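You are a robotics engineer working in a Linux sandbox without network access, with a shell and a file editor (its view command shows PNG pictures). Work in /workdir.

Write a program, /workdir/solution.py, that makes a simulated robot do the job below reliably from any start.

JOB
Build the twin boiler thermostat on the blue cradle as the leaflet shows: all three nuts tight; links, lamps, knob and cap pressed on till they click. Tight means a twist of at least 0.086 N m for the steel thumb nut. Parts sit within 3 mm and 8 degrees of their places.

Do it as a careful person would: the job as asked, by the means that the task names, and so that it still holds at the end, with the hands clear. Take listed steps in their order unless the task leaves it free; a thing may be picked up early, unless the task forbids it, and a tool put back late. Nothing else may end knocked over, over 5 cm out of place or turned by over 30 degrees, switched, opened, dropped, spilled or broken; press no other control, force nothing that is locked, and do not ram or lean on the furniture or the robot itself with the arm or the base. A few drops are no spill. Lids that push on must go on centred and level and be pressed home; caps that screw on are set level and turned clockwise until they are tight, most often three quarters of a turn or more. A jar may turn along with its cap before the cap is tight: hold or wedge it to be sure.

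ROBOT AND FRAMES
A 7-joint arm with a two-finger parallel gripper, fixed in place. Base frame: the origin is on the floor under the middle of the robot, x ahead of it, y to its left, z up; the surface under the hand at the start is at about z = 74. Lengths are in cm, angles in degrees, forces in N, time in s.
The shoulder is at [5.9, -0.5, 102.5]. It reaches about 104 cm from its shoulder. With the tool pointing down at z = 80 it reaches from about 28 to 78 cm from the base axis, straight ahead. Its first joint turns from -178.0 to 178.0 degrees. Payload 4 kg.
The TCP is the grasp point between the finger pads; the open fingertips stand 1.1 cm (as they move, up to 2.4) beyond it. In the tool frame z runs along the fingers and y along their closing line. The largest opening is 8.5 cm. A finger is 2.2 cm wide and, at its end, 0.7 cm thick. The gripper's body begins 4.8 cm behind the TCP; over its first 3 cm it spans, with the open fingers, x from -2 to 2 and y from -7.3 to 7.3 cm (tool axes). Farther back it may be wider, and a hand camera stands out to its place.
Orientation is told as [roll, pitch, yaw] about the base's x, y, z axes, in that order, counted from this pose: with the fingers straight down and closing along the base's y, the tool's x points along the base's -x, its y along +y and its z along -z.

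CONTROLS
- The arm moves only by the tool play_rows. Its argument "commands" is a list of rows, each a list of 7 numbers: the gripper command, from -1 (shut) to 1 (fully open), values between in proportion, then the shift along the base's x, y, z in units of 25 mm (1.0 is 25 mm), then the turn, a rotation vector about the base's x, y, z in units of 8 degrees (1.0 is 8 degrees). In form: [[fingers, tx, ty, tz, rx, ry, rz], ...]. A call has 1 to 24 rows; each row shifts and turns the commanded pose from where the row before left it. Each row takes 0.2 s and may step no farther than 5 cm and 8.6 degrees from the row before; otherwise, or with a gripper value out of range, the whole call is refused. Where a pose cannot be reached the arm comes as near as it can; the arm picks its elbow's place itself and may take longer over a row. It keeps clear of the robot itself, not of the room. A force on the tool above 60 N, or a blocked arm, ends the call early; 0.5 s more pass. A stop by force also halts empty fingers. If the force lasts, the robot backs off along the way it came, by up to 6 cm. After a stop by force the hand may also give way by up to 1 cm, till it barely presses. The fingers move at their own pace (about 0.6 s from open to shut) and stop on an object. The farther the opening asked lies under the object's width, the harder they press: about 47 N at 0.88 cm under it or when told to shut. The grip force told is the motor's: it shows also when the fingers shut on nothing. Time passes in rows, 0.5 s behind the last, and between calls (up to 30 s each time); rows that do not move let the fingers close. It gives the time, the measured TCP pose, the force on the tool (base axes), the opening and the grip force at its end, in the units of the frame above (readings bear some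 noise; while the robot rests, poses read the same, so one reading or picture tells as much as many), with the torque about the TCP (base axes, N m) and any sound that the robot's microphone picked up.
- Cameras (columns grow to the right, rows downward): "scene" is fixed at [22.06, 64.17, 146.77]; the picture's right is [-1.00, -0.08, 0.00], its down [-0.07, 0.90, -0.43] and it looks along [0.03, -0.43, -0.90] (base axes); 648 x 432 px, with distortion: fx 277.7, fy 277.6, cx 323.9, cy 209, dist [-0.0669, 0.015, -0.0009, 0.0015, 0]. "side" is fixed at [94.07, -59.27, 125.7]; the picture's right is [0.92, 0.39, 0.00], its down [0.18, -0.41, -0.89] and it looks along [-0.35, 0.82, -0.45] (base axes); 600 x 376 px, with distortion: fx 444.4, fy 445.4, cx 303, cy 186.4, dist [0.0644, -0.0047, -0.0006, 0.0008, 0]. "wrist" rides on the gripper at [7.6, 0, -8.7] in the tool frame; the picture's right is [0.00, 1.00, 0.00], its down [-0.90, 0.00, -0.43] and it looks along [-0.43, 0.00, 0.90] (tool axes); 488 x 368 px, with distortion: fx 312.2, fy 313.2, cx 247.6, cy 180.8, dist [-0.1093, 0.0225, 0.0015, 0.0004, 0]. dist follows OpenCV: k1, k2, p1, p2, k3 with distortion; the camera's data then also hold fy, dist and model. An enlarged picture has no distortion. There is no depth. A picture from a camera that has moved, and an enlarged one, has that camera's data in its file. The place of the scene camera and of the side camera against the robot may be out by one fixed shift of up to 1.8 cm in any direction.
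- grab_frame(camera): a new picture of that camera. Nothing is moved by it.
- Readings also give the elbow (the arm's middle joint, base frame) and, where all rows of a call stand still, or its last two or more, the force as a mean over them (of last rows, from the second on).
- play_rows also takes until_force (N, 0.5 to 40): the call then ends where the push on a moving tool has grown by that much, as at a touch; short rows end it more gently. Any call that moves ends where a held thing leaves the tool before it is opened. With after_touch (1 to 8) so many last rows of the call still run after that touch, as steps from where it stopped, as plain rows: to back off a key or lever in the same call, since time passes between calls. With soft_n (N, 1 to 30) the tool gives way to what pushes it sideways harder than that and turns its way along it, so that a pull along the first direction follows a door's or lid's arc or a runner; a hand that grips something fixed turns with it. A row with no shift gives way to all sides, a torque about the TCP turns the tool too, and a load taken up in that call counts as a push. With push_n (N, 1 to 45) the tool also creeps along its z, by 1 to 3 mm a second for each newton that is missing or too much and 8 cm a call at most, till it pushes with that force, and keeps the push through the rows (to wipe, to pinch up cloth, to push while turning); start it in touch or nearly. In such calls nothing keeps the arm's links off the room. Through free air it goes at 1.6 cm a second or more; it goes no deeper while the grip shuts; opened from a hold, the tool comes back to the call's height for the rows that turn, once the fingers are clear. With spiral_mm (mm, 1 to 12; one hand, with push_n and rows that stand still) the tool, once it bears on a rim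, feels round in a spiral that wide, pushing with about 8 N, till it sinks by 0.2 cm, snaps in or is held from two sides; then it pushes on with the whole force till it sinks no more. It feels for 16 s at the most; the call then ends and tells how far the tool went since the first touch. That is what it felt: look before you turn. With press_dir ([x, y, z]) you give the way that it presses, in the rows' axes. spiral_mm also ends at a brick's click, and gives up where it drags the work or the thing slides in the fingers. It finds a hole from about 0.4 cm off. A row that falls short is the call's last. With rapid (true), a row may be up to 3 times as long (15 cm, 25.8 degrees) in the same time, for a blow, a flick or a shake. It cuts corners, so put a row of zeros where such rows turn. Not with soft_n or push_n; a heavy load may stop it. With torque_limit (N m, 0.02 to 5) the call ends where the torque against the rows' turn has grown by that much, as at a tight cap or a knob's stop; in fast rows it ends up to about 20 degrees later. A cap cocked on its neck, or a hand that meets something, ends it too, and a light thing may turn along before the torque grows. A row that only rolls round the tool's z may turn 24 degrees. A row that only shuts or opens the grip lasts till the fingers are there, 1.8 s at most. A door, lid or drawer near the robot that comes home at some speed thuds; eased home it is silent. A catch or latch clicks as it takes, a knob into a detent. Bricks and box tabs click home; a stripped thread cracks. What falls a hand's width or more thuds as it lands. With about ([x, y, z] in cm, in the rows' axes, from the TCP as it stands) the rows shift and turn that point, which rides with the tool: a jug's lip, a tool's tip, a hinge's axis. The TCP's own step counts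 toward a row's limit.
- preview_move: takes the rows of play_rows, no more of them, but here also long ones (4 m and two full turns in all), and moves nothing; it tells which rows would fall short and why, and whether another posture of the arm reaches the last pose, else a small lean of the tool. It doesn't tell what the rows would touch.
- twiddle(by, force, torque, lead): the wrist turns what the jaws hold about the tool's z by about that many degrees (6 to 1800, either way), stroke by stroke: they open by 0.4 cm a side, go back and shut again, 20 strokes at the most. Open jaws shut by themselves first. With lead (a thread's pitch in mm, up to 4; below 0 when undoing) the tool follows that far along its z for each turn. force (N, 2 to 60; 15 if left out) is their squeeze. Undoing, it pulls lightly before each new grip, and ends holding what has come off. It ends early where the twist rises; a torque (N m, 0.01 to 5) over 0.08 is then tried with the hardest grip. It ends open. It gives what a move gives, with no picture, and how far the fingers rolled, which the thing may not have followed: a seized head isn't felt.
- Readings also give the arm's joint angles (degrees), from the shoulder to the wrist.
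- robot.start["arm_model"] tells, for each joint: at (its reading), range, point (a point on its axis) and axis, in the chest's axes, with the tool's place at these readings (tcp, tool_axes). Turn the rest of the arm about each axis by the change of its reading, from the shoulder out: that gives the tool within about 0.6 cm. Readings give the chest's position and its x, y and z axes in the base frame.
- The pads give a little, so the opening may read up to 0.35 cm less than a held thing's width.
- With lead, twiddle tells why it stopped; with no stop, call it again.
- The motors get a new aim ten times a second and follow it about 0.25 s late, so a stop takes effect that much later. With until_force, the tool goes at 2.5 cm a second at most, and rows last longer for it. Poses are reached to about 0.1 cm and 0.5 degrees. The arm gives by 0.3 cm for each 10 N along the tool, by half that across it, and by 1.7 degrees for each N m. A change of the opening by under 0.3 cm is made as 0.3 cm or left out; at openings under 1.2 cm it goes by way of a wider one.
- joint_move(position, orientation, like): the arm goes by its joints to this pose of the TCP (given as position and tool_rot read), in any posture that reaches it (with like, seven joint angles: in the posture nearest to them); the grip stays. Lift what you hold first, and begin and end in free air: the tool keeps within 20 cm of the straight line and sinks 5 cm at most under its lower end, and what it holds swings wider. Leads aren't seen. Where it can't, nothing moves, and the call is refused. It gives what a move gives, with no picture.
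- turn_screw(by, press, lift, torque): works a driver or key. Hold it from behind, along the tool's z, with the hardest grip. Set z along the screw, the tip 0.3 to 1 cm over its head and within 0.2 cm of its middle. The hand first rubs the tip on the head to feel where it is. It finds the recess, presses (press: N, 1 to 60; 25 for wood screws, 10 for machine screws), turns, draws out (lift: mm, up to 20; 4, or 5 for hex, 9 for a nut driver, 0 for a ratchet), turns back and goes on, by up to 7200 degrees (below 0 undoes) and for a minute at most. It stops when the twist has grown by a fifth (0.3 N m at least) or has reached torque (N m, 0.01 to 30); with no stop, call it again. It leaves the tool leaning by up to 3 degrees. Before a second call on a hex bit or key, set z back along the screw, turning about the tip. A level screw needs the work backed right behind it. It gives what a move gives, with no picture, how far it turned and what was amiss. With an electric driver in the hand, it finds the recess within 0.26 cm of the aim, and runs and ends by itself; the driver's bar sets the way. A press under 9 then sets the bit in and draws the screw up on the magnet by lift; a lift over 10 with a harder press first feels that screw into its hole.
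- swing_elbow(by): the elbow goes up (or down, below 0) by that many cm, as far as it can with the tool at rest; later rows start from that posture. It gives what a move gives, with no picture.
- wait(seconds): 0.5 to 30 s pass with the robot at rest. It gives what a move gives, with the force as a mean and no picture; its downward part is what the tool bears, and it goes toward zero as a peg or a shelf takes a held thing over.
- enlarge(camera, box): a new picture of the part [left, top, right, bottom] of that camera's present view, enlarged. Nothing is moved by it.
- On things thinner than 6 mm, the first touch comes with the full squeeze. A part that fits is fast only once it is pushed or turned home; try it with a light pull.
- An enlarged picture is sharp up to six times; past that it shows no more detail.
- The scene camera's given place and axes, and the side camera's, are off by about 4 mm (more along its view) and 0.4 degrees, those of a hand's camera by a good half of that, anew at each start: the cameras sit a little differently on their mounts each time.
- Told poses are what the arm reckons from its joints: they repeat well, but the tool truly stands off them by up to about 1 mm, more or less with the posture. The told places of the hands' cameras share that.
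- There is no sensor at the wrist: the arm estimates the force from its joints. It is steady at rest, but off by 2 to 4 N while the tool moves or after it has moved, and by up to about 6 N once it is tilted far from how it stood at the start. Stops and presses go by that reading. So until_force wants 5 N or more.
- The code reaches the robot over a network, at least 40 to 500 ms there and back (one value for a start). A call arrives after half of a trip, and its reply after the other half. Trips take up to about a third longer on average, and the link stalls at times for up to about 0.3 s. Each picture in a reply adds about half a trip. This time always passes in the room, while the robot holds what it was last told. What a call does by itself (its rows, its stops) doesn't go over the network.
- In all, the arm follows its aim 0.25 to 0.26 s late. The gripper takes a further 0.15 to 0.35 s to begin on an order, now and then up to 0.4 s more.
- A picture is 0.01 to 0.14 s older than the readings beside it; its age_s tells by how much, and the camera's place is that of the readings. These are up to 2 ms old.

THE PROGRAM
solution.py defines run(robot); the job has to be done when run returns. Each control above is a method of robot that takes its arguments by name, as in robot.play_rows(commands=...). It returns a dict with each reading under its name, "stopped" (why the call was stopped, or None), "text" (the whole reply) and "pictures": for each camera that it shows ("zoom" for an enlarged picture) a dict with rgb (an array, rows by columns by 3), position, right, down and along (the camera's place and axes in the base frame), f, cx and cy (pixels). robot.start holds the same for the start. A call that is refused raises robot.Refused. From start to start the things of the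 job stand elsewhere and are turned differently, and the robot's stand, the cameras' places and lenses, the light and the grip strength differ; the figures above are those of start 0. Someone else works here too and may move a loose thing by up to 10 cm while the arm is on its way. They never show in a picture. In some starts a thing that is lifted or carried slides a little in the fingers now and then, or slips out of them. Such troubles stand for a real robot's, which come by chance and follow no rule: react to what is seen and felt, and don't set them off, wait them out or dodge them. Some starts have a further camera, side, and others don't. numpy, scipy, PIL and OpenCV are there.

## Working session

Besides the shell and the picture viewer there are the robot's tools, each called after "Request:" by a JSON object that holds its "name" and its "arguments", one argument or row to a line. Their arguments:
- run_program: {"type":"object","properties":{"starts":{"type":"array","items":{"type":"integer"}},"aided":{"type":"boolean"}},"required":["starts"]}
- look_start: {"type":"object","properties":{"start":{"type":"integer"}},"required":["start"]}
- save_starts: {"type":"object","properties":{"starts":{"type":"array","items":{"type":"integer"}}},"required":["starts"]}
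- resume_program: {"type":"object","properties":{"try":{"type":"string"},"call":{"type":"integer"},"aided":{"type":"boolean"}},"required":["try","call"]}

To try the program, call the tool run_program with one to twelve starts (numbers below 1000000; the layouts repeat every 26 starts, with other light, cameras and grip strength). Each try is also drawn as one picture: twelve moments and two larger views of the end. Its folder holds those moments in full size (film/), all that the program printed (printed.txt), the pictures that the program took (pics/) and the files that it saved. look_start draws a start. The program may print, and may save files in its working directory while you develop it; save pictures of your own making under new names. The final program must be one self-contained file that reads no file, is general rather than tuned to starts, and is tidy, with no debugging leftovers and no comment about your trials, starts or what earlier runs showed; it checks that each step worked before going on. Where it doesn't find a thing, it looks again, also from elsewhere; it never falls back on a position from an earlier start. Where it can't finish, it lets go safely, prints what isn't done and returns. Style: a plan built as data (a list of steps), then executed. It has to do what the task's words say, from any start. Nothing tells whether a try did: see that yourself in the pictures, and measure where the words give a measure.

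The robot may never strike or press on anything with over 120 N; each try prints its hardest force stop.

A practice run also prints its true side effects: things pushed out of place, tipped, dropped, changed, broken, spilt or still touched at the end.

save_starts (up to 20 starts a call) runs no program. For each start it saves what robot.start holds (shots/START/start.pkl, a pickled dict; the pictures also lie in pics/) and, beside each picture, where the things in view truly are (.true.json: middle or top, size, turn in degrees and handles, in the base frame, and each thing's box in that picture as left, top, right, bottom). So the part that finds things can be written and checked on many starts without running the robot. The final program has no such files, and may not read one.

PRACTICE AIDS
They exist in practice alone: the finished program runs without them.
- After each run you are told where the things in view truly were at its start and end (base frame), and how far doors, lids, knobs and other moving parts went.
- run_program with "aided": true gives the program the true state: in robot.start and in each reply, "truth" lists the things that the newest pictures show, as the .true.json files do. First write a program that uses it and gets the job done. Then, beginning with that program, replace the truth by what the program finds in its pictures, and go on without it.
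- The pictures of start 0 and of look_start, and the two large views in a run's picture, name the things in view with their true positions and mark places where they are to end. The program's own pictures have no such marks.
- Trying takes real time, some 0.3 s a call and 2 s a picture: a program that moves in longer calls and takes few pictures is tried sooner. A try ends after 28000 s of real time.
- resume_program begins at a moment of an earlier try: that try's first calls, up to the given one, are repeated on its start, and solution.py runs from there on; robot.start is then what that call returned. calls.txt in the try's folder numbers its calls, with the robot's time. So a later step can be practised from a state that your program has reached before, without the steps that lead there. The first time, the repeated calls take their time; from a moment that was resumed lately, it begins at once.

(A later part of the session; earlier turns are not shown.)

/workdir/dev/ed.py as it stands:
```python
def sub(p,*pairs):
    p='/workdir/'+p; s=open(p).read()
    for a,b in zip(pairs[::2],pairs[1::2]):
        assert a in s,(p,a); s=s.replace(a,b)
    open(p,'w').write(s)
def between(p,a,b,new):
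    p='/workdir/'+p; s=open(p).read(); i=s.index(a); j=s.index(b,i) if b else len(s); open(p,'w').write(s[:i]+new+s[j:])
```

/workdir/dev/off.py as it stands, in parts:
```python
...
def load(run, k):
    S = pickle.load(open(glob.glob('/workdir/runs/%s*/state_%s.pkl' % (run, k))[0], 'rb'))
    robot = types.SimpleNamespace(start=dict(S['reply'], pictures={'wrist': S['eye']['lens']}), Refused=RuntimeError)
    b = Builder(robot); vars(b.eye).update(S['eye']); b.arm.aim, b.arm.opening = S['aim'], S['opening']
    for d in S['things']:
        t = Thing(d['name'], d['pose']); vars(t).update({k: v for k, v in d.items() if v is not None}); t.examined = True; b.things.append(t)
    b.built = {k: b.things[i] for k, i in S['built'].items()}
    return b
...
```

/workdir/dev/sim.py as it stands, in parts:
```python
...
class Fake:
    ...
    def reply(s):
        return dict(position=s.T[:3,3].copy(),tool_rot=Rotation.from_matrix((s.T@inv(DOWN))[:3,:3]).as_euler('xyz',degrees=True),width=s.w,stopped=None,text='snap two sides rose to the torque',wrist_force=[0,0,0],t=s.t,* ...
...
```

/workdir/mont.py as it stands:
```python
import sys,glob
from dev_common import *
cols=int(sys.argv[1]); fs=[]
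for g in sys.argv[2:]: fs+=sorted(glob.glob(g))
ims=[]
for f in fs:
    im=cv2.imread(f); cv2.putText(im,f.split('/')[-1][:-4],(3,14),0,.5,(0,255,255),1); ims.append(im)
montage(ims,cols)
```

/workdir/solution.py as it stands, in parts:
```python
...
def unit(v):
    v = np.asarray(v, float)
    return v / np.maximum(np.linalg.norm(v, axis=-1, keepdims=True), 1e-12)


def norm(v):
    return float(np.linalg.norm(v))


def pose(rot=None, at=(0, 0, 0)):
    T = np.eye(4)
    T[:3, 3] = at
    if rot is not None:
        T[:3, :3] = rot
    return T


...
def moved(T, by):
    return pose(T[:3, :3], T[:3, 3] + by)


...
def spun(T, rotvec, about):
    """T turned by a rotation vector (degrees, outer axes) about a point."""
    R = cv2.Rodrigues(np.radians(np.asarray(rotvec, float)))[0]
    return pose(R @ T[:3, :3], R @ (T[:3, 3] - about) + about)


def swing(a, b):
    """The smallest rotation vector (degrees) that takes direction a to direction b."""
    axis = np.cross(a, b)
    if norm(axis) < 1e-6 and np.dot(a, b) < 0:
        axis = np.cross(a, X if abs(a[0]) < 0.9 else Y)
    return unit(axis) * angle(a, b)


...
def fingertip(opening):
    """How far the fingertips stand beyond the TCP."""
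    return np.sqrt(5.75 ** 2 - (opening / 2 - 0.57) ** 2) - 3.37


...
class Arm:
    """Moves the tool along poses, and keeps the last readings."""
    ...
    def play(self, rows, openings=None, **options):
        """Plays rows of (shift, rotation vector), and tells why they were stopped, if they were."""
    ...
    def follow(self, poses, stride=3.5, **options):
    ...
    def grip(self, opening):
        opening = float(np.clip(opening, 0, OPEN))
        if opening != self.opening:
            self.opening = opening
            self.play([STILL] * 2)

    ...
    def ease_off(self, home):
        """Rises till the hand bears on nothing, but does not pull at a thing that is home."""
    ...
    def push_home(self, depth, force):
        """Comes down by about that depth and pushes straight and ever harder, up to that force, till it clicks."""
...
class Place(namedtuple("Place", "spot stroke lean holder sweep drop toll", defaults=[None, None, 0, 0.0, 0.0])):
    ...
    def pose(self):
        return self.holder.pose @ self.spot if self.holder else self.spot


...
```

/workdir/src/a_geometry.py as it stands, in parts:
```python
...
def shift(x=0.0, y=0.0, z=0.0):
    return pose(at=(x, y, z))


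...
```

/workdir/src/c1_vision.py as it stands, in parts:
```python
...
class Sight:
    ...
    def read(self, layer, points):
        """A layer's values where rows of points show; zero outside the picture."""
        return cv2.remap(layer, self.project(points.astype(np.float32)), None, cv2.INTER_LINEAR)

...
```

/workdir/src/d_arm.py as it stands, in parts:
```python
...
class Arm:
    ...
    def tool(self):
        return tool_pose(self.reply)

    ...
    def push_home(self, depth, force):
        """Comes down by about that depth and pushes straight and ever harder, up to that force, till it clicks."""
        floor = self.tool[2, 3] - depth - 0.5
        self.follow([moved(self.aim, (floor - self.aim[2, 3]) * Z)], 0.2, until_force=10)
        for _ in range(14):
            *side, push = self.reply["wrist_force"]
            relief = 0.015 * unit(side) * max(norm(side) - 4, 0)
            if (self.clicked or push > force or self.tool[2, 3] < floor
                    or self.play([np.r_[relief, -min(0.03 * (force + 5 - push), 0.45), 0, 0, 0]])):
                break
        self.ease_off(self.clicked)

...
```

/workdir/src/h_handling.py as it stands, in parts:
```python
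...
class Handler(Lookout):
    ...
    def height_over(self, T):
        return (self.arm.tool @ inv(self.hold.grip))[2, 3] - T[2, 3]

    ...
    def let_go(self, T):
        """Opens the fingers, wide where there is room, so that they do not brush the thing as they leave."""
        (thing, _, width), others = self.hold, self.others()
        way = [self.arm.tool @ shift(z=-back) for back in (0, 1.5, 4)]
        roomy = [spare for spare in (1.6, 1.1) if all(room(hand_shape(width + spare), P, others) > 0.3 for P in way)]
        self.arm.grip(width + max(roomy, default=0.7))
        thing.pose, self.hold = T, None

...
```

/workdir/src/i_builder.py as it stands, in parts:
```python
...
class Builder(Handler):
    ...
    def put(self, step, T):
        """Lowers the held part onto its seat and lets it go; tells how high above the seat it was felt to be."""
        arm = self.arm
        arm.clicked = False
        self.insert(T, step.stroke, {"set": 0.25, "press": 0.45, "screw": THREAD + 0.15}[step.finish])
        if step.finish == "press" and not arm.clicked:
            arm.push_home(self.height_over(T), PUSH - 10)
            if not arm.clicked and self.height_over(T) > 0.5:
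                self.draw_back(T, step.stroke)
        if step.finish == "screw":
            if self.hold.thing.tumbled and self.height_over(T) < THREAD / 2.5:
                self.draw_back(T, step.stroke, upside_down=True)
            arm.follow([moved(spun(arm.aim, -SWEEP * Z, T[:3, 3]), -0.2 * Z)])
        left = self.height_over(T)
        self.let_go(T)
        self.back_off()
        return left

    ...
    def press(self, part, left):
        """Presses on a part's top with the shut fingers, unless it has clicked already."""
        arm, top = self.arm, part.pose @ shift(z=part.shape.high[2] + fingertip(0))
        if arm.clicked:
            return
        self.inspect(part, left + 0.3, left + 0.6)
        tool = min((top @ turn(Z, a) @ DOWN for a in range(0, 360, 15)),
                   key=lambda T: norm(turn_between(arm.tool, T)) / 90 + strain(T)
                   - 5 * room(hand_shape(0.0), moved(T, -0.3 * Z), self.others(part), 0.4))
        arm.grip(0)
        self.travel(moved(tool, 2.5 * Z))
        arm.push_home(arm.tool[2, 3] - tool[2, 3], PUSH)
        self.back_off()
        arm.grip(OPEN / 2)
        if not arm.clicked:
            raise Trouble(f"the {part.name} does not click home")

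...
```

View /workdir/v.png

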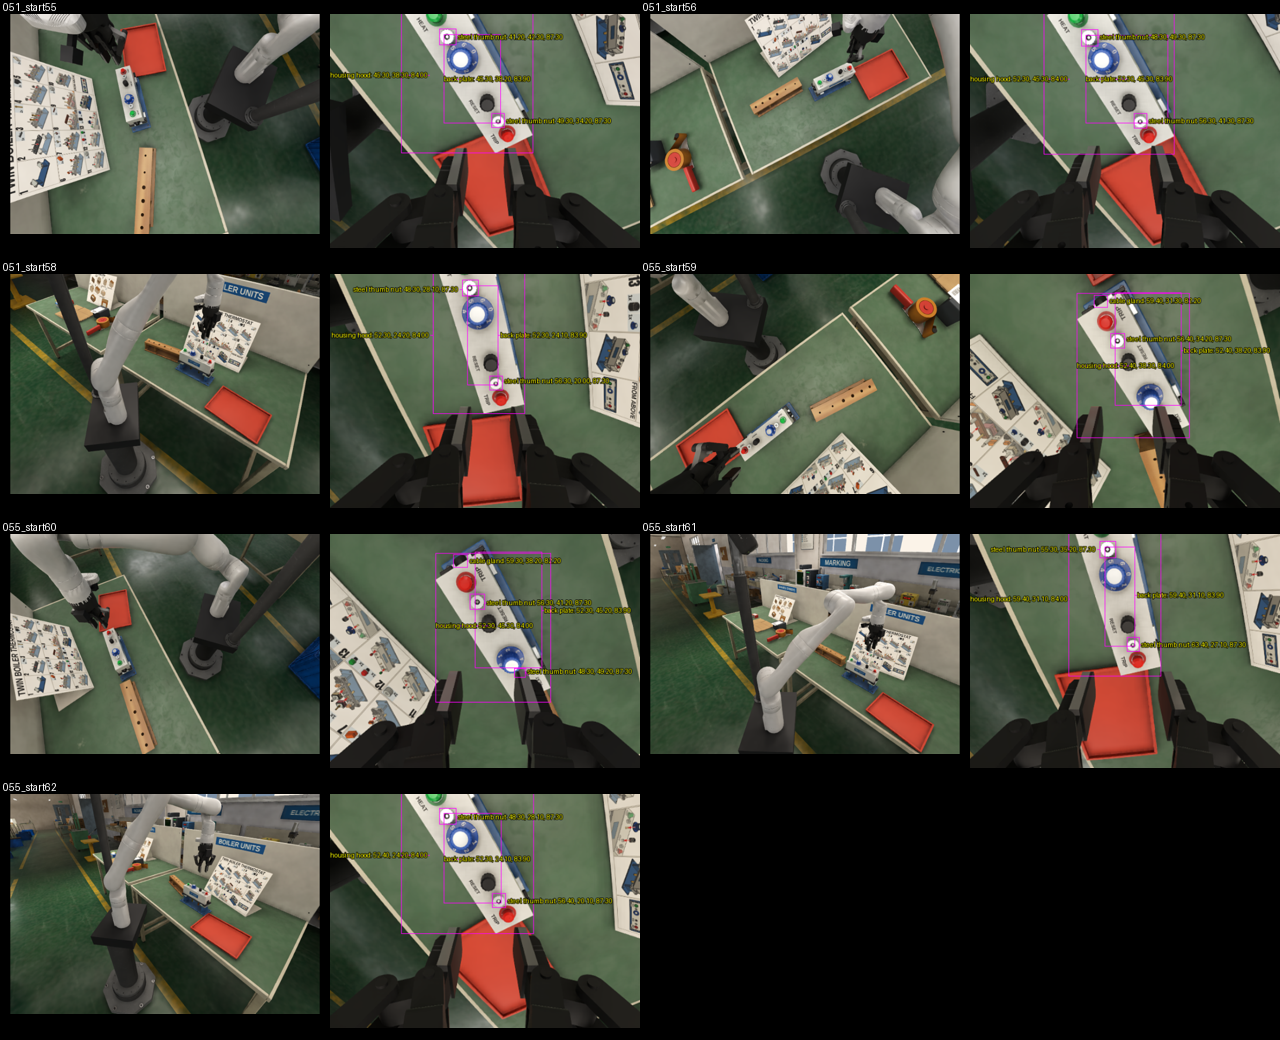

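```bash
cd /workdir && python3 - <<'E'
import glob,json,os,numpy as np
calls=[l.split() for l in open('runs/055_start61/calls.txt')]
en=[c for c in calls if c[3]=='enlarge']
fs=sorted(glob.glob('runs/055_start61/pics/*_zoom.json'))
print(len(en),len(fs))
out=[]
for c,f in list(zip(en,fs))[50:100]:
    d=json.load(open(f)); p=np.array(d['position']); a=np.array(d['along'])
    out.append('#%s/%s(%.0f,%.0f|%.0f)'%(c[0],os.path.basename(f)[:3],p[0],p[1],p[2]))
print(' '.join(out))
E
```

```text
132 132
#157/185(82,-0|94) #163/191(69,22|98) #164/192(69,22|98) #170/199(68,23|100) #172/201(75,8|91) #178/208(59,31|95) #179/209(59,31|95) #185/215(60,31|98) #188/218(69,16|91) #194/225(59,31|95) #195/226(59,31|95) #201/232(59,31|98) #204/236(70,4|91) #210/242(59,31|97) #211/243(59,31|97) #212/244(59,31|97) #226/259(63,12|91) #232/266(59,31|97) #233/267(59,31|97) #234/268(59,31|97) #250/285(52,61|97) #257/292(63,28|100) #258/293(63,28|100) #266/302(63,28|98) #269/305(21,69|103) #271/307(22,74|98) #273/310(37,68|87) #280/317(38,58|101) #282/319(39,65|102) #284/321(33,47|102) #286/323(39,58|101) #296/334(41,61|97) #302/341(56,34|100) #303/342(56,34|100) #311/350(56,35|98) #313/352(24,55|90) #319/359(54,36|101) #320/360(54,36|101) #328/368(54,36|101) #330/370(65,13|91) #336/376(67,31|99) #337/377(67,31|99) #344/385(67,31|97) #348/389(58,23|102) #383/428(55,37|102) #385/431(77,27|84) #388/434(83,23|94) #395/442(29,53|92) #402/450(37,45|92) #409/457(46,28|105)
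```

```bash
cd /workdir && sed -n 232,250p runs/055_start61/calls.txt | tr '\n' ';'; sed -n 210,226p runs/055_start61/calls.txt | tr '\n' ';'; python3 mont.py 4 runs/055_start61/pics/{243,244,267,268,292,302,376,385}_zoom.png
```

```text
232 396.4 s enlarge;233 396.5 s enlarge;234 396.9 s enlarge;235 397.8 s play_rows;236 398.8 s play_rows;237 401.9 s play_rows;238 403.3 s play_rows;239 404.1 s play_rows;240 404.8 s play_rows;241 405.6 s play_rows;242 406.4 s play_rows;243 407.2 s play_rows;244 408.0 s play_rows;245 408.8 s play_rows;246 409.6 s play_rows;247 411.4 s play_rows;248 412.8 s play_rows;249 418.3 s play_rows;250 418.4 s enlarge;210 365.3 s enlarge;211 365.5 s enlarge;212 365.8 s enlarge;213 366.7 s play_rows;214 367.7 s play_rows;215 370.9 s play_rows;216 372.3 s play_rows;217 373.0 s play_rows;218 373.8 s play_rows;219 374.6 s play_rows;220 375.4 s play_rows;221 376.2 s play_rows;222 378.0 s play_rows;223 379.4 s play_rows;224 385.0 s play_rows;225 387.8 s play_rows;226 387.9 s enlarge;
```

View /workdir/v.png

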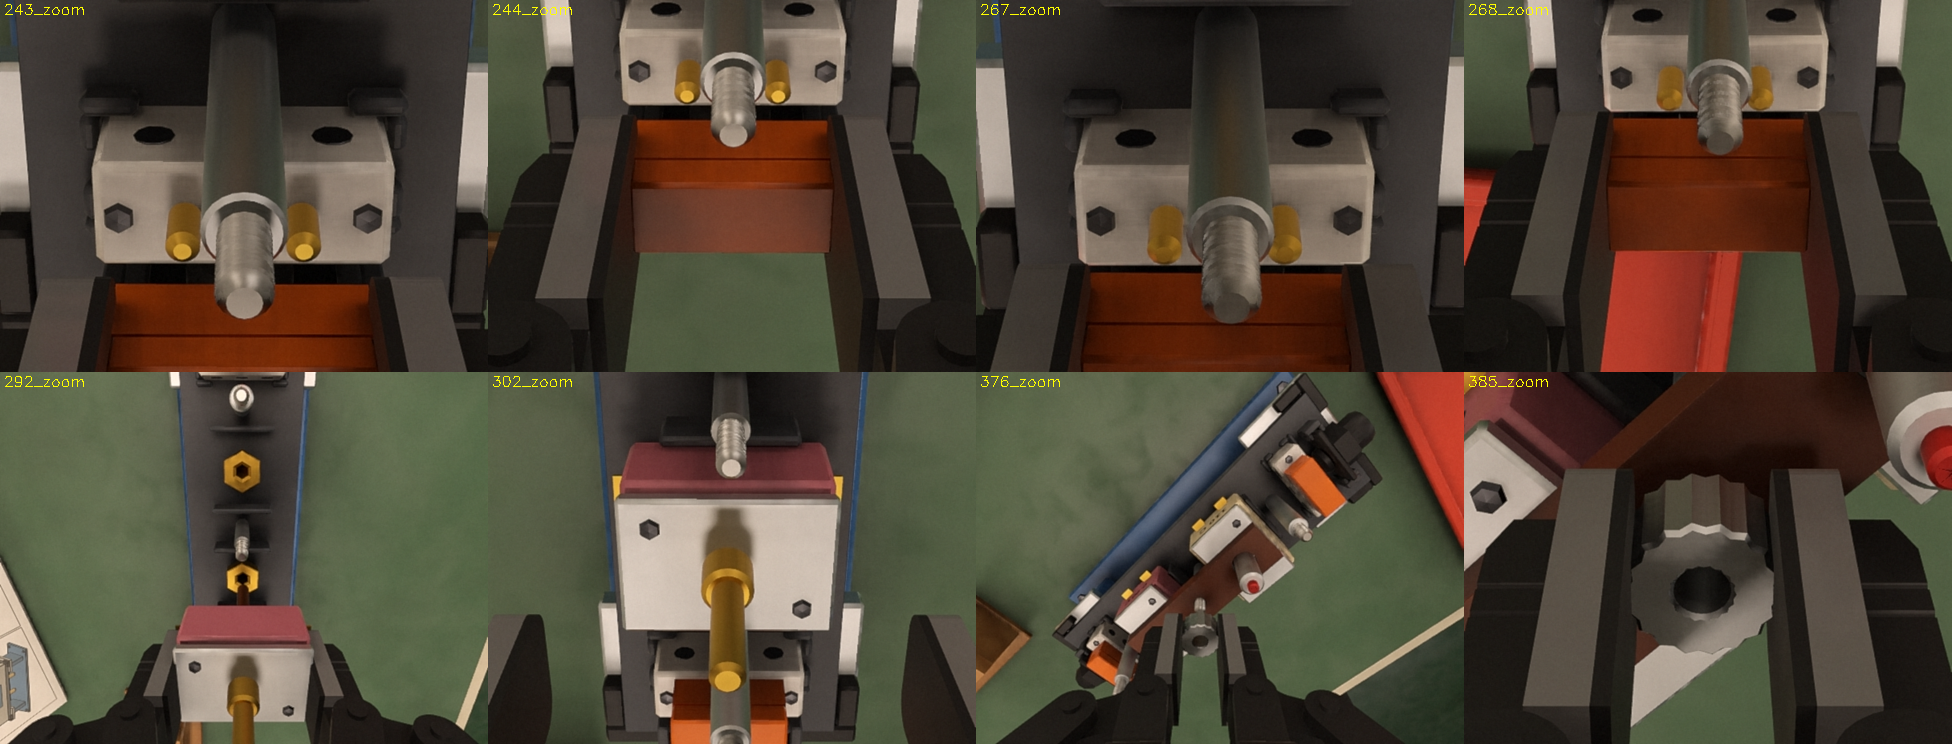

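```bash
cd /workdir && cat src/*.py > solution.py && cat >> solution.py <<'E'


def run(robot):
    arm = Arm(robot); arm.opening = arm.width
    def say(tag): print(tag, arm.reply['position'], arm.reply['wrist_force'], arm.width, [l for l in arm.reply['text'].splitlines() if l.startswith('heard')])
    say('start')
E
```

```text
(no output)
```

Request:
{"name": "resume_program", "arguments": {
  "try": "055_start61",
  "call": 248
}}

```text
start 61: the program ran to its end; ended at 413 s after 0 calls; force stops 0; side effects: none; picture: runs/056_start61/film.png
truly, at the start (base frame, cm): back plate middle [29.3, 40.0, 77.7], turned 144.0 degrees; brass immersion sleeve middle [41.5, 41.0, 77.0], turned 149.0 degrees; brass immersion sleeve middle [68.7, 39.3, 74.7], turned 159.0 degrees; control thermostat middle [61.8, 31.3, 76.9], turned 0.0 degrees; safety limiter middle [21.3, 70.4, 75.7], turned 16.0 degrees; clamp bar middle [31.4, 52.5, 74.4], turned 161.0 degrees; terminal block middle [70.2, 14.0, 75.7], turned -51.0 degrees; cable gland middle [77.0, 5.7, 75.4], turned -51.0 degrees; terminal block middle [73.4, 10.2, 75.7], turned -51.0 degrees; cable gland middle [80.4, 1.5, 75.4], turned -51.0 degrees; housing hood middle [88.6, 17.5, 76.8], turned 140.0 degrees; link plug middle [65.2, 9.9, 75.1], turned -51.0 degrees; link plug middle [68.3, 6.1, 75.1], turned -51.0 degrees; steel thumb nut middle [62.5, 5.8, 74.9], turned -51.0 degrees; steel thumb nut middle [65.9, 1.5, 74.9], turned -51.0 degrees; steel thumb nut middle [69.4, -2.7, 74.9], turned -51.0 degrees
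truly, at the end (base frame, cm): back plate middle [59.5, 31.1, 83.9], turned 135.0 degrees; brass immersion sleeve middle [61.5, 29.1, 79.0], turned -165.0 degrees; brass immersion sleeve middle [57.4, 33.1, 79.0], turned -165.0 degrees; control thermostat middle [46.3, 55.3, 80.7], turned 44.0 degrees; safety limiter middle [21.3, 70.4, 75.7], turned 16.0 degrees; clamp bar middle [31.4, 52.5, 74.4], turned 161.0 degrees; terminal block middle [54.2, 36.4, 82.5], turned -45.0 degrees; cable gland middle [52.5, 38.1, 82.2], turned 135.0 degrees; terminal block middle [64.8, 25.8, 82.5], turned -45.0 degrees; cable gland middle [66.5, 24.2, 82.2], turned -45.0 degrees; housing hood middle [88.6, 17.5, 76.8], turned 140.0 degrees; link plug middle [54.2, 36.4, 83.8], turned -45.0 degrees; link plug middle [64.7, 25.8, 83.9], turned -45.0 degrees; steel thumb nut middle [62.5, 5.8, 74.9], turned -51.0 degrees; steel thumb nut middle [65.9, 1.5, 74.9], turned -51.0 degrees; steel thumb nut middle [69.4, -2.7, 74.9], turned -51.0 degrees
start [64.64, 25.7, 90.17] [0.4, 0.4, 0.1] 3.32 []
```

```bash
cd /workdir && cat src/*.py > solution.py && cat >> solution.py <<'E'


def run(robot):
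    arm = Arm(robot); arm.opening = 3.32
    call = arm.call
    def spy(c, **a):
        r = call(c, **a); print(len(a.get('commands', ())), r['position'], r['wrist_force'], r['width'], [l for l in r['text'].splitlines() if l.startswith('heard')]); return r
    arm.call = spy
    T = arm.tool; print(T.round(3))
    arm.grip(0)
    R = pose((spun(T, swing(T[:3, 2], -Z), T[:3, 3]))[:3, :3], [64.72, 25.8, 84.6 + fingertip(0) + 1.5])
    arm.follow([R])
    arm.push_home(1.5, 51)
    arm.follow([moved(arm.aim, 4 * Z)])
E
```

```text
(no output)
```

Request:
{"name": "resume_program", "arguments": {
  "try": "055_start61",
  "call": 248
}}

```text
start 61: the program ran to its end; ended at 425 s after 12 calls; force stops 0; side effects: none; picture: runs/057_start61/film.png
truly, at the start (base frame, cm): back plate middle [29.3, 40.0, 77.7], turned 144.0 degrees; brass immersion sleeve middle [41.5, 41.0, 77.0], turned 149.0 degrees; brass immersion sleeve middle [68.7, 39.3, 74.7], turned 159.0 degrees; control thermostat middle [61.8, 31.3, 76.9], turned 0.0 degrees; safety limiter middle [21.3, 70.4, 75.7], turned 16.0 degrees; clamp bar middle [31.4, 52.5, 74.4], turned 161.0 degrees; terminal block middle [70.2, 14.0, 75.7], turned -51.0 degrees; cable gland middle [77.0, 5.7, 75.4], turned -51.0 degrees; terminal block middle [73.4, 10.2, 75.7], turned -51.0 degrees; cable gland middle [80.4, 1.5, 75.4], turned -51.0 degrees; housing hood middle [88.6, 17.5, 76.8], turned 140.0 degrees; link plug middle [65.2, 9.9, 75.1], turned -51.0 degrees; link plug middle [68.3, 6.1, 75.1], turned -51.0 degrees; steel thumb nut middle [62.5, 5.8, 74.9], turned -51.0 degrees; steel thumb nut middle [65.9, 1.5, 74.9], turned -51.0 degrees; steel thumb nut middle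 [69.4, -2.7, 74.9], turned -51.0 degrees
truly, at the end (base frame, cm): back plate middle [59.5, 31.1, 83.9], turned 135.0 degrees; brass immersion sleeve middle [61.5, 29.1, 79.0], turned -165.0 degrees; brass immersion sleeve middle [57.4, 33.1, 79.0], turned -165.0 degrees; control thermostat middle [46.3, 55.3, 80.7], turned 44.0 degrees; safety limiter middle [21.3, 70.4, 75.7], turned 16.0 degrees; clamp bar middle [31.4, 52.5, 74.4], turned 161.0 degrees; terminal block middle [54.2, 36.4, 82.5], turned -45.0 degrees; cable gland middle [52.5, 38.1, 82.2], turned 135.0 degrees; terminal block middle [64.8, 25.8, 82.5], turned -45.0 degrees; cable gland middle [66.5, 24.2, 82.2], turned -45.0 degrees; housing hood middle [88.6, 17.5, 76.8], turned 140.0 degrees; link plug middle [54.2, 36.4, 83.8], turned -45.0 degrees; link plug middle [64.8, 25.8, 83.8], turned -45.0 degrees; steel thumb nut middle [62.5, 5.8, 74.9], turned -51.0 degrees; steel thumb nut middle [65.9, 1.5, 74.9], turned -51.0 degrees; steel thumb nut middle [69.4, -2.7, 74.9], turned -51.0 degrees
[[-7.070e-01  7.070e-01 -5.000e-03  6.464e+01]
 [ 7.070e-01  7.070e-01  7.000e-03  2.570e+01]
 [ 9.000e-03  2.000e-03 -1.000e+00  9.017e+01]
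 [ 0.000e+00  0.000e+00  0.000e+00  1.000e+00]]
2 [64.64, 25.68, 90.05] [0.5, 0.0, 0.7] 0.0 []
1 [64.72, 25.79, 88.4] [1.3, -0.7, 0.9] 0.0 []
11 [64.76, 25.81, 87.01] [-1.4, -1.2, 8.9] 0.0 []
1 [64.78, 25.83, 86.99] [-2.6, -2.2, 15.3] 0.0 []
1 [64.81, 25.82, 86.97] [-3.9, -2.1, 20.4] 0.0 []
1 [64.84, 25.82, 86.96] [-5.9, -4.0, 25.7] 0.0 []
1 [64.81, 25.78, 86.86] [-7.3, -4.2, 31.1] 0.0 ['heard: snap']
1 [64.79, 25.79, 86.88] [-2.6, -2.8, 19.1] 0.0 []
1 [64.8, 25.78, 86.89] [-2.0, -2.2, 13.0] 0.0 []
1 [64.8, 25.78, 86.9] [-0.8, -1.5, 8.8] 0.0 []
1 [64.78, 25.78, 86.91] [0.3, -0.8, 4.8] 0.0 []
2 [64.58, 25.75, 90.57] [0.9, -0.5, -0.2] 0.0 []
```

```bash
cd /workdir && cat src/*.py > solution.py && cat >> solution.py <<'E'


def run(robot):
    arm = Arm(robot); arm.opening = 2.6 - 0.9
    call = arm.call
    def say(r, n): print(n, r['position'], r['tool_rot'], r['wrist_force'], r['moment'], r['width'], [l for l in r['text'].splitlines() if l.startswith('heard')], r['stopped'])
    def spy(c, **a):
        r = call(c, **a); say(r, np.round(np.array(a['commands'])[0, 1:4] * 2.5, 2)); return r
    arm.call = spy; say(arm.reply, 'start'); self = arm; force = 41
    self.clicked = 'snap' in arm.reply['text']
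    for _ in range(14):
        *side, push = self.reply["wrist_force"]
        relief = 0.015 * unit(side) * max(norm(side) - 4, 0)
        if (self.clicked or push > force or self.play([np.r_[relief, -min(0.03 * (force + 5 - push), 0.45), 0, 0, 0]])):
            break
    self.ease_off(self.clicked)
    arm.grip(3.3)
    arm.follow([moved(arm.aim, 4 * Z)])
E
```

```text
(no output)
```

Request:
{"name": "resume_program", "arguments": {
  "try": "055_start61",
  "call": 238
}}

```text
start 61: the program ran to its end; ended at 412 s after 10 calls; force stops 0; side effects: none; picture: runs/058_start61/film.png
truly, at the start (base frame, cm): back plate middle [29.3, 40.0, 77.7], turned 144.0 degrees; brass immersion sleeve middle [41.5, 41.0, 77.0], turned 149.0 degrees; brass immersion sleeve middle [68.7, 39.3, 74.7], turned 159.0 degrees; control thermostat middle [61.8, 31.3, 76.9], turned 0.0 degrees; safety limiter middle [21.3, 70.4, 75.7], turned 16.0 degrees; clamp bar middle [31.4, 52.5, 74.4], turned 161.0 degrees; terminal block middle [70.2, 14.0, 75.7], turned -51.0 degrees; cable gland middle [77.0, 5.7, 75.4], turned -51.0 degrees; terminal block middle [73.4, 10.2, 75.7], turned -51.0 degrees; cable gland middle [80.4, 1.5, 75.4], turned -51.0 degrees; housing hood middle [88.6, 17.5, 76.8], turned 140.0 degrees; link plug middle [65.2, 9.9, 75.1], turned -51.0 degrees; link plug middle [68.3, 6.1, 75.1], turned -51.0 degrees; steel thumb nut middle [62.5, 5.8, 74.9], turned -51.0 degrees; steel thumb nut middle [65.9, 1.5, 74.9], turned -51.0 degrees; steel thumb nut middle [69.4, -2.7, 74.9], turned -51.0 degrees
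truly, at the end (base frame, cm): back plate middle [59.5, 31.1, 83.9], turned 135.0 degrees; brass immersion sleeve middle [61.5, 29.1, 79.0], turned -165.0 degrees; brass immersion sleeve middle [57.4, 33.1, 79.0], turned -165.0 degrees; control thermostat middle [46.3, 55.3, 80.7], turned 44.0 degrees; safety limiter middle [21.3, 70.4, 75.7], turned 16.0 degrees; clamp bar middle [31.4, 52.5, 74.4], turned 161.0 degrees; terminal block middle [54.2, 36.4, 82.5], turned -45.0 degrees; cable gland middle [52.5, 38.1, 82.2], turned 135.0 degrees; terminal block middle [64.7, 25.8, 82.5], turned -45.0 degrees; cable gland middle [66.5, 24.2, 82.2], turned -45.0 degrees; housing hood middle [88.6, 17.5, 76.8], turned 140.0 degrees; link plug middle [54.2, 36.4, 83.8], turned -45.0 degrees; link plug middle [64.7, 25.8, 83.8], turned -45.0 degrees; steel thumb nut middle [62.5, 5.8, 74.9], turned -51.0 degrees; steel thumb nut middle [65.9, 1.5, 74.9], turned -51.0 degrees; steel thumb nut middle [69.4, -2.7, 74.9], turned -51.0 degrees
start [64.76, 25.75, 85.85] [0.5, 0.2, -45.0] [0.2, -1.7, 8.2] [0.14, 0.05, 0.03] 2.6 [] None
[ 0.   -0.   -0.45] [64.79, 25.76, 85.83] [0.6, 0.1, -45.0] [-1.8, -2.7, 14.9] [0.13, 0.13, 0.03] 2.6 [] None
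[-0.   -0.   -0.45] [64.85, 25.75, 85.82] [0.8, 0.2, -45.0] [-3.5, -2.8, 20.1] [0.11, 0.15, 0.01] 2.6 [] None
[-0.01 -0.   -0.45] [64.87, 25.74, 85.8] [1.0, 0.0, -45.0] [-4.9, -3.8, 26.3] [0.05, 0.23, 0.04] 2.6 [] None
[-0.03 -0.02 -0.45] [64.86, 25.75, 85.41] [0.4, -0.1, -45.0] [-4.3, -2.9, 27.7] [-0.33, 0.28, -0.05] 2.6 ['heard: snap'] None
[0.   0.   0.78] [64.86, 25.75, 85.41] [0.4, -0.1, -45.0] [-1.0, -0.7, 17.4] [-0.26, 0.18, -0.05] 2.6 [] None
[0.   0.   0.49] [64.86, 25.74, 85.42] [0.5, 0.0, -45.0] [0.8, 0.1, 10.5] [-0.13, 0.08, -0.05] 2.6 [] None
[0.   0.   0.29] [64.86, 25.74, 85.42] [0.5, 0.0, -45.0] [1.7, -0.4, 6.8] [-0.09, -0.01, -0.05] 2.6 [] None
[0.   0.   0.19] [64.82, 25.74, 85.42] [0.5, 0.1, -45.0] [1.8, -0.1, 4.4] [-0.01, -0.04, -0.05] 2.6 [] None
[0. 0. 0.] [64.8, 25.73, 85.44] [0.4, 0.1, -45.0] [0.3, 0.2, 0.5] [0.05, -0.02, -0.06] 3.32 [] None
[0. 0. 2.] [64.66, 25.69, 89.2] [0.1, 0.5, -45.0] [1.1, -0.4, 0.6] [0.02, 0.11, -0.22] 3.32 [] None
```

```bash
cd /workdir && cat > solution.py <<'E'
def run(robot):
    print([l for l in robot.start['text'].splitlines() if not l.startswith(('chest','elbow','joint'))])
E
```

```text
(no output)
```

Request:
{"name": "resume_program", "arguments": {
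  "try": "055_start61",
  "call": 246
}}

```text
start 61: the program ran to its end; ended at 410 s after 0 calls; force stops 0; side effects: tw block1 is still touched; tw link1 is still touched; picture: runs/059_start61/film.png
truly, at the start (base frame, cm): back plate middle [29.3, 40.0, 77.7], turned 144.0 degrees; brass immersion sleeve middle [41.5, 41.0, 77.0], turned 149.0 degrees; brass immersion sleeve middle [68.7, 39.3, 74.7], turned 159.0 degrees; control thermostat middle [61.8, 31.3, 76.9], turned 0.0 degrees; safety limiter middle [21.3, 70.4, 75.7], turned 16.0 degrees; clamp bar middle [31.4, 52.5, 74.4], turned 161.0 degrees; terminal block middle [70.2, 14.0, 75.7], turned -51.0 degrees; cable gland middle [77.0, 5.7, 75.4], turned -51.0 degrees; terminal block middle [73.4, 10.2, 75.7], turned -51.0 degrees; cable gland middle [80.4, 1.5, 75.4], turned -51.0 degrees; housing hood middle [88.6, 17.5, 76.8], turned 140.0 degrees; link plug middle [65.2, 9.9, 75.1], turned -51.0 degrees; link plug middle [68.3, 6.1, 75.1], turned -51.0 degrees; steel thumb nut middle [62.5, 5.8, 74.9], turned -51.0 degrees; steel thumb nut middle [65.9, 1.5, 74.9], turned -51.0 degrees; steel thumb nut middle [69.4, -2.7, 74.9], turned -51.0 degrees
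truly, at the end (base frame, cm): back plate middle [59.5, 31.1, 83.9], turned 135.0 degrees; brass immersion sleeve middle [61.5, 29.1, 79.0], turned -165.0 degrees; brass immersion sleeve middle [57.4, 33.1, 79.0], turned -165.0 degrees; control thermostat middle [46.3, 55.3, 80.7], turned 44.0 degrees; safety limiter middle [21.3, 70.4, 75.7], turned 16.0 degrees; clamp bar middle [31.4, 52.5, 74.4], turned 161.0 degrees; terminal block middle [54.2, 36.4, 82.5], turned -45.0 degrees; cable gland middle [52.5, 38.1, 82.2], turned 135.0 degrees; terminal block middle [64.8, 25.8, 82.5], turned -45.0 degrees; cable gland middle [66.5, 24.2, 82.2], turned -45.0 degrees; housing hood middle [88.6, 17.5, 76.8], turned 140.0 degrees; link plug middle [54.2, 36.4, 83.8], turned -45.0 degrees; link plug middle [64.8, 25.8, 83.8], turned -45.0 degrees; steel thumb nut middle [62.5, 5.8, 74.9], turned -51.0 degrees; steel thumb nut middle [65.9, 1.5, 74.9], turned -51.0 degrees; steel thumb nut middle [69.4, -2.7, 74.9], turned -51.0 degrees
['t: 409.6', 'position: [64.83, 25.72, 85.43]', 'tool_rot: [0.5, 0.1, -45.0]', 'wrist_force: [1.6, 0.3, 4.2]', 'moment: [-0.06, -0.08, -0.06]', 'width: 2.6', 'grip_force: 40.6']
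```

Request:
{"name": "resume_program", "arguments": {
  "try": "055_start61",
  "call": 242
}}

```text
start 61: the program ran to its end; ended at 406 s after 0 calls; force stops 0; side effects: tw block1 is still touched; tw link1 is still touched; picture: runs/060_start61/film.png
truly, at the start (base frame, cm): back plate middle [29.3, 40.0, 77.7], turned 144.0 degrees; brass immersion sleeve middle [41.5, 41.0, 77.0], turned 149.0 degrees; brass immersion sleeve middle [68.7, 39.3, 74.7], turned 159.0 degrees; control thermostat middle [61.8, 31.3, 76.9], turned 0.0 degrees; safety limiter middle [21.3, 70.4, 75.7], turned 16.0 degrees; clamp bar middle [31.4, 52.5, 74.4], turned 161.0 degrees; terminal block middle [70.2, 14.0, 75.7], turned -51.0 degrees; cable gland middle [77.0, 5.7, 75.4], turned -51.0 degrees; terminal block middle [73.4, 10.2, 75.7], turned -51.0 degrees; cable gland middle [80.4, 1.5, 75.4], turned -51.0 degrees; housing hood middle [88.6, 17.5, 76.8], turned 140.0 degrees; link plug middle [65.2, 9.9, 75.1], turned -51.0 degrees; link plug middle [68.3, 6.1, 75.1], turned -51.0 degrees; steel thumb nut middle [62.5, 5.8, 74.9], turned -51.0 degrees; steel thumb nut middle [65.9, 1.5, 74.9], turned -51.0 degrees; steel thumb nut middle [69.4, -2.7, 74.9], turned -51.0 degrees
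truly, at the end (base frame, cm): back plate middle [59.5, 31.1, 83.9], turned 135.0 degrees; brass immersion sleeve middle [61.5, 29.1, 79.0], turned -165.0 degrees; brass immersion sleeve middle [57.4, 33.1, 79.0], turned -165.0 degrees; control thermostat middle [46.3, 55.3, 80.7], turned 44.0 degrees; safety limiter middle [21.3, 70.4, 75.7], turned 16.0 degrees; clamp bar middle [31.4, 52.5, 74.4], turned 161.0 degrees; terminal block middle [54.2, 36.4, 82.5], turned -45.0 degrees; cable gland middle [52.5, 38.1, 82.2], turned 135.0 degrees; terminal block middle [64.8, 25.8, 82.5], turned -45.0 degrees; cable gland middle [66.5, 24.2, 82.2], turned -45.0 degrees; housing hood middle [88.6, 17.5, 76.8], turned 140.0 degrees; link plug middle [54.2, 36.4, 83.8], turned -45.0 degrees; link plug middle [64.8, 25.8, 83.8], turned -45.0 degrees; steel thumb nut middle [62.5, 5.8, 74.9], turned -51.0 degrees; steel thumb nut middle [65.9, 1.5, 74.9], turned -51.0 degrees; steel thumb nut middle [69.4, -2.7, 74.9], turned -51.0 degrees
['t: 406.4', 'position: [64.88, 25.74, 85.4]', 'tool_rot: [0.4, -0.1, -45.0]', 'wrist_force: [-3.2, -1.8, 26.7]', 'moment: [-0.46, 0.33, -0.04]', 'width: 2.6', 'grip_force: 41.5', 'heard: snap']
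```

Request:
{"name": "resume_program", "arguments": {
  "try": "055_start61",
  "call": 247
}}

```text
start 61: the program ran to its end; ended at 411 s after 0 calls; force stops 0; side effects: none; picture: runs/061_start61/film.png
truly, at the start (base frame, cm): back plate middle [29.3, 40.0, 77.7], turned 144.0 degrees; brass immersion sleeve middle [41.5, 41.0, 77.0], turned 149.0 degrees; brass immersion sleeve middle [68.7, 39.3, 74.7], turned 159.0 degrees; control thermostat middle [61.8, 31.3, 76.9], turned 0.0 degrees; safety limiter middle [21.3, 70.4, 75.7], turned 16.0 degrees; clamp bar middle [31.4, 52.5, 74.4], turned 161.0 degrees; terminal block middle [70.2, 14.0, 75.7], turned -51.0 degrees; cable gland middle [77.0, 5.7, 75.4], turned -51.0 degrees; terminal block middle [73.4, 10.2, 75.7], turned -51.0 degrees; cable gland middle [80.4, 1.5, 75.4], turned -51.0 degrees; housing hood middle [88.6, 17.5, 76.8], turned 140.0 degrees; link plug middle [65.2, 9.9, 75.1], turned -51.0 degrees; link plug middle [68.3, 6.1, 75.1], turned -51.0 degrees; steel thumb nut middle [62.5, 5.8, 74.9], turned -51.0 degrees; steel thumb nut middle [65.9, 1.5, 74.9], turned -51.0 degrees; steel thumb nut middle [69.4, -2.7, 74.9], turned -51.0 degrees
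truly, at the end (base frame, cm): back plate middle [59.5, 31.1, 83.9], turned 135.0 degrees; brass immersion sleeve middle [61.5, 29.1, 79.0], turned -165.0 degrees; brass immersion sleeve middle [57.4, 33.1, 79.0], turned -165.0 degrees; control thermostat middle [46.3, 55.3, 80.7], turned 44.0 degrees; safety limiter middle [21.3, 70.4, 75.7], turned 16.0 degrees; clamp bar middle [31.4, 52.5, 74.4], turned 161.0 degrees; terminal block middle [54.2, 36.4, 82.5], turned -45.0 degrees; cable gland middle [52.5, 38.1, 82.2], turned 135.0 degrees; terminal block middle [64.8, 25.8, 82.5], turned -45.0 degrees; cable gland middle [66.5, 24.2, 82.2], turned -45.0 degrees; housing hood middle [88.6, 17.5, 76.8], turned 140.0 degrees; link plug middle [54.2, 36.4, 83.8], turned -45.0 degrees; link plug middle [64.7, 25.8, 83.9], turned -45.0 degrees; steel thumb nut middle [62.5, 5.8, 74.9], turned -51.0 degrees; steel thumb nut middle [65.9, 1.5, 74.9], turned -51.0 degrees; steel thumb nut middle [69.4, -2.7, 74.9], turned -51.0 degrees
['t: 411.4', 'position: [64.8, 25.73, 85.39]', 'tool_rot: [0.4, 0.2, -45.0]', 'wrist_force: [1.0, -0.2, 0.6]', 'mean force: [0.85, -0.33, 1.2]', 'moment: [0.17, 0.0, -0.1]', 'width: 3.32', 'grip_force: 0.0']
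```

```bash
cd /workdir && python3 - <<'E'
exec(open('/workdir/dev/ed.py').read())
sub('src/i_builder.py',
'''        """Presses on a part's top with the shut fingers, unless it has clicked already."""
        arm, top = self.arm, part.pose @ shift(z=part.shape.high[2] + fingertip(0))
        if arm.clicked:
            return
''','''        """Presses on a part's top with the shut fingers: even after a click, it may have come up as it was let go."""
        arm, top = self.arm, part.pose @ shift(z=part.shape.high[2] + fingertip(0))
''',
'''        left = self.height_over(T)
        self.let_go(T)''','''        left = max(self.height_over(T), 0.0)
        self.let_go(T)''')
sub('src/d_arm.py',
'''        floor = self.tool[2, 3] - depth - 0.5
''','''        floor, earlier, self.clicked = self.tool[2, 3] - depth - 0.5, self.clicked, False
''',
'''        self.ease_off(self.clicked)

    def spin''','''        self.ease_off(self.clicked)
        self.clicked |= earlier

    def spin''')
E
awk 'length>120' src/*.py; ./build.sh "dict(keep=0)"
```

```text
(no output)
```

Request:
{"name": "run_program", "arguments": {
  "starts": [63,64,65,66]
}}

```text
start 63: the program ran to its end; ended at 1778 s after 821 calls; force stops 0; side effects: none; picture: runs/062_start63/film.png
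truly, at the start (base frame, cm): back plate middle [29.4, 30.6, 77.7], turned -48.0 degrees; brass immersion sleeve middle [40.2, 22.2, 77.0], turned 28.0 degrees; brass immersion sleeve middle [56.6, 23.7, 77.8], turned -3.0 degrees; control thermostat middle [38.5, 73.5, 75.7], turned -121.0 degrees; safety limiter middle [55.4, 40.2, 76.1], turned 78.0 degrees; clamp bar middle [46.6, 24.4, 74.4], turned 134.0 degrees; terminal block middle [65.4, 12.4, 75.7], turned -44.0 degrees; cable gland middle [73.1, 5.0, 75.4], turned -44.0 degrees; terminal block middle [69.0, 9.0, 75.7], turned -44.0 degrees; cable gland middle [77.1, 1.2, 75.4], turned -44.0 degrees; housing hood middle [69.0, 27.1, 76.8], turned 123.0 degrees; link plug middle [60.9, 7.8, 75.1], turned -44.0 degrees; link plug middle [64.5, 4.3, 75.1], turned -44.0 degrees; steel thumb nut middle [58.7, 3.4, 74.9], turned -44.0 degrees; steel thumb nut middle [62.7, -0.5, 74.9], turned -44.0 degrees; steel thumb nut middle [66.6, -4.3, 74.9], turned -44.0 degrees
truly, at the end (base frame, cm): back plate middle [55.9, 27.6, 83.9], turned -45.0 degrees; brass immersion sleeve middle [53.9, 29.6, 79.0], turned 74.0 degrees; brass immersion sleeve middle [57.9, 25.6, 79.0], turned 74.0 degrees; control thermostat middle [53.8, 29.6, 82.6], turned -45.0 degrees; safety limiter middle [58.0, 25.6, 82.5], turned -46.0 degrees; clamp bar middle [55.9, 27.6, 85.1], turned -45.0 degrees; terminal block middle [50.6, 32.8, 82.5], turned -45.0 degrees; cable gland middle [48.9, 34.5, 82.2], turned 135.0 degrees; terminal block middle [61.2, 22.2, 82.5], turned -45.0 degrees; cable gland middle [62.9, 20.5, 82.2], turned -45.0 degrees; housing hood middle [55.9, 27.5, 84.0], turned -45.0 degrees; link plug middle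 [50.6, 32.8, 83.8], turned -45.0 degrees; link plug middle [61.2, 22.2, 83.8], turned -45.0 degrees; steel thumb nut middle [55.9, 27.6, 86.0], turned -82.0 degrees; steel thumb nut middle [51.8, 31.6, 87.3], turned -54.0 degrees; steel thumb nut middle [59.9, 23.5, 87.3], turned -67.0 degrees
left sleeve: the sleeve does not go into its place
left link: the link slipped out of the fingers
left link: the arm did not arrive (stopped in row 1: the held thing left the tool; the commanded pose is now the measured one)
safety limiter: the limiter slipped out of the fingers
right nut: the nut slipped out of the fingers
real 1964 s, calls 821

start 64: the program ran to its end; ended at 1610 s after 737 calls; force stops 0; side effects: none; picture: runs/062_start64/film.png
truly, at the start (base frame, cm): back plate middle [20.4, 56.6, 77.7], turned -47.0 degrees; brass immersion sleeve middle [59.1, 50.6, 77.0], turned -20.0 degrees; brass immersion sleeve middle [49.2, 44.9, 77.0], turned 143.0 degrees; control thermostat middle [38.2, 30.2, 75.7], turned 6.0 degrees; safety limiter middle [64.1, 40.0, 76.1], turned 68.0 degrees; clamp bar middle [37.1, 44.5, 74.4], turned 70.0 degrees; terminal block middle [69.8, 13.7, 75.7], turned -47.0 degrees; cable gland middle [77.1, 5.9, 75.4], turned -47.0 degrees; terminal block middle [73.2, 10.0, 75.7], turned -47.0 degrees; cable gland middle [80.8, 1.8, 75.4], turned -47.0 degrees; housing hood middle [97.3, 27.1, 76.8], turned -57.0 degrees; link plug middle [65.0, 9.3, 75.1], turned -47.0 degrees; link plug middle [68.4, 5.6, 75.1], turned -47.0 degrees; steel thumb nut middle [62.6, 5.0, 74.9], turned -47.0 degrees; steel thumb nut middle [66.3, 1.0, 74.9], turned -47.0 degrees; steel thumb nut middle [70.1, -3.1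, 74.9], turned -47.0 degrees
truly, at the end (base frame, cm): back plate middle [59.4, 31.0, 83.9], turned -45.0 degrees; brass immersion sleeve middle [61.4, 29.0, 79.0], turned -105.0 degrees; brass immersion sleeve middle [57.4, 33.1, 79.0], turned -165.0 degrees; control thermostat middle [57.4, 33.1, 82.6], turned -45.0 degrees; safety limiter middle [61.5, 29.0, 82.5], turned 135.0 degrees; clamp bar middle [59.4, 31.0, 85.1], turned 135.0 degrees; terminal block middle [54.1, 36.3, 82.5], turned -45.0 degrees; cable gland middle [52.4, 38.0, 82.2], turned 135.0 degrees; terminal block middle [64.7, 25.7, 82.5], turned -45.0 degrees; cable gland middle [66.4, 24.0, 82.2], turned -45.0 degrees; housing hood middle [59.4, 31.0, 84.0], turned -45.0 degrees; link plug middle [54.1, 36.3, 83.8], turned -45.0 degrees; link plug middle [64.7, 25.7, 83.8], turned -46.0 degrees; steel thumb nut middle [59.4, 31.0, 86.0], turned -79.0 degrees; steel thumb nut middle [55.4, 35.1, 87.3], turned -54.0 degrees; steel thumb nut middle [63.4, 27.0, 87.3], turned -98.0 degrees
real 1743 s, calls 737

start 65: the program ran to its end; ended at 1438 s after 687 calls; force stops 0; side effects: none; picture: runs/062_start65/film.png
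truly, at the start (base frame, cm): back plate middle [14.4, 47.4, 77.7], turned 151.0 degrees; brass immersion sleeve middle [55.5, 34.3, 77.0], turned -154.0 degrees; brass immersion sleeve middle [29.5, 45.1, 77.0], turned 6.0 degrees; control thermostat middle [35.1, 30.4, 75.7], turned -83.0 degrees; safety limiter middle [45.7, 51.8, 76.1], turned 63.0 degrees; clamp bar middle [48.8, 60.1, 74.4], turned 170.0 degrees; terminal block middle [67.2, 5.1, 75.7], turned -47.0 degrees; cable gland middle [74.6, -2.7, 75.4], turned -47.0 degrees; terminal block middle [70.6, 1.4, 75.7], turned -47.0 degrees; cable gland middle [78.3, -6.7, 75.4], turned -47.0 degrees; housing hood middle [65.1, 25.1, 76.8], turned -39.0 degrees; link plug middle [62.5, 0.6, 75.1], turned -47.0 degrees; link plug middle [65.9, -3.0, 75.1], turned -47.0 degrees; steel thumb nut middle [60.1, -3.7, 74.9], turned -47.0 degrees; steel thumb nut middle [63.9, -7.7, 74.9], turned -47.0 degrees; steel thumb nut middle [67.6, -11.7, 74.9], turned -47.0 degrees
truly, at the end (base frame, cm): back plate middle [52.3, 24.1, 83.9], turned 135.0 degrees; brass immersion sleeve middle [50.3, 26.2, 79.0], turned -105.0 degrees; brass immersion sleeve middle [54.5, 22.1, 79.0], turned 74.0 degrees; control thermostat middle [50.4, 26.3, 82.6], turned 135.0 degrees; safety limiter middle [54.5, 22.2, 82.5], turned 135.0 degrees; clamp bar middle [52.4, 24.2, 85.1], turned -45.0 degrees; terminal block middle [47.0, 29.5, 82.5], turned 135.0 degrees; cable gland middle [45.3, 31.2, 82.2], turned 135.0 degrees; terminal block middle [57.6, 18.9, 82.5], turned -45.0 degrees; cable gland middle [59.3, 17.1, 82.2], turned -45.0 degrees; housing hood middle [52.3, 24.2, 84.0], turned -45.0 degrees; link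 plug middle [47.0, 29.5, 83.8], turned -45.0 degrees; link plug middle [57.6, 18.9, 83.8], turned -45.0 degrees; steel thumb nut middle [52.3, 24.1, 86.0], turned -77.0 degrees; steel thumb nut middle [48.3, 28.1, 87.3], turned -53.0 degrees; steel thumb nut middle [56.4, 20.1, 87.3], turned -143.0 degrees
real 1659 s, calls 687

start 66: the program ran to its end; ended at 1644 s after 798 calls; force stops 0; side effects: none; picture: runs/062_start66/film.png
truly, at the start (base frame, cm): back plate middle [37.5, 34.7, 77.7], turned 127.0 degrees; brass immersion sleeve middle [37.9, 52.4, 74.7], turned 61.0 degrees; brass immersion sleeve middle [41.4, 71.1, 77.0], turned 111.0 degrees; control thermostat middle [54.6, 33.2, 76.5], turned 121.0 degrees; safety limiter middle [26.9, 46.0, 75.7], turned 97.0 degrees; clamp bar middle [48.6, 23.7, 74.4], turned -101.0 degrees; terminal block middle [67.4, 21.7, 75.7], turned -58.0 degrees; cable gland middle [73.0, 12.6, 75.4], turned -58.0 degrees; terminal block middle [70.0, 17.5, 75.7], turned -58.0 degrees; cable gland middle [75.9, 7.9, 75.4], turned -58.0 degrees; housing hood middle [79.2, 25.0, 76.8], turned -44.0 degrees; link plug middle [61.8, 18.3, 75.1], turned -58.0 degrees; link plug middle [64.5, 14.1, 75.1], turned -58.0 degrees; steel thumb nut middle [58.6, 14.6, 74.9], turned -58.0 degrees; steel thumb nut middle [61.5, 9.9, 74.9], turned -58.0 degrees; steel thumb nut middle [64.4, 5.2, 74.9], turned -58.0 degrees
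truly, at the end (base frame, cm): back plate middle [55.8, 34.7, 83.9], turned 135.0 degrees; brass immersion sleeve middle [53.9, 36.8, 79.0], turned -165.0 degrees; brass immersion sleeve middle [57.9, 32.7, 79.0], turned -165.0 degrees; control thermostat middle [53.9, 36.8, 82.6], turned -45.0 degrees; safety limiter middle [57.9, 32.7, 82.5], turned -46.0 degrees; clamp bar middle [55.9, 34.7, 85.1], turned -45.0 degrees; terminal block middle [50.6, 40.0, 82.5], turned -45.0 degrees; cable gland middle [48.9, 41.7, 82.2], turned 135.0 degrees; terminal block middle [61.1, 29.4, 82.5], turned -45.0 degrees; cable gland middle [62.8, 27.7, 82.2], turned -45.0 degrees; housing hood middle [55.8, 34.8, 84.0], turned -45.0 degrees; link plug middle [50.6, 40.0, 83.8], turned -45.0 degrees; link plug middle [61.1, 29.4, 83.8], turned -45.0 degrees; steel thumb nut middle [55.8, 34.7, 86.0], turned -141.0 degrees; steel thumb nut middle [51.8, 38.7, 87.3], turned -57.0 degrees; steel thumb nut middle [59.8, 30.6, 87.3], turned -99.0 degrees
real 1935 s, calls 798
```

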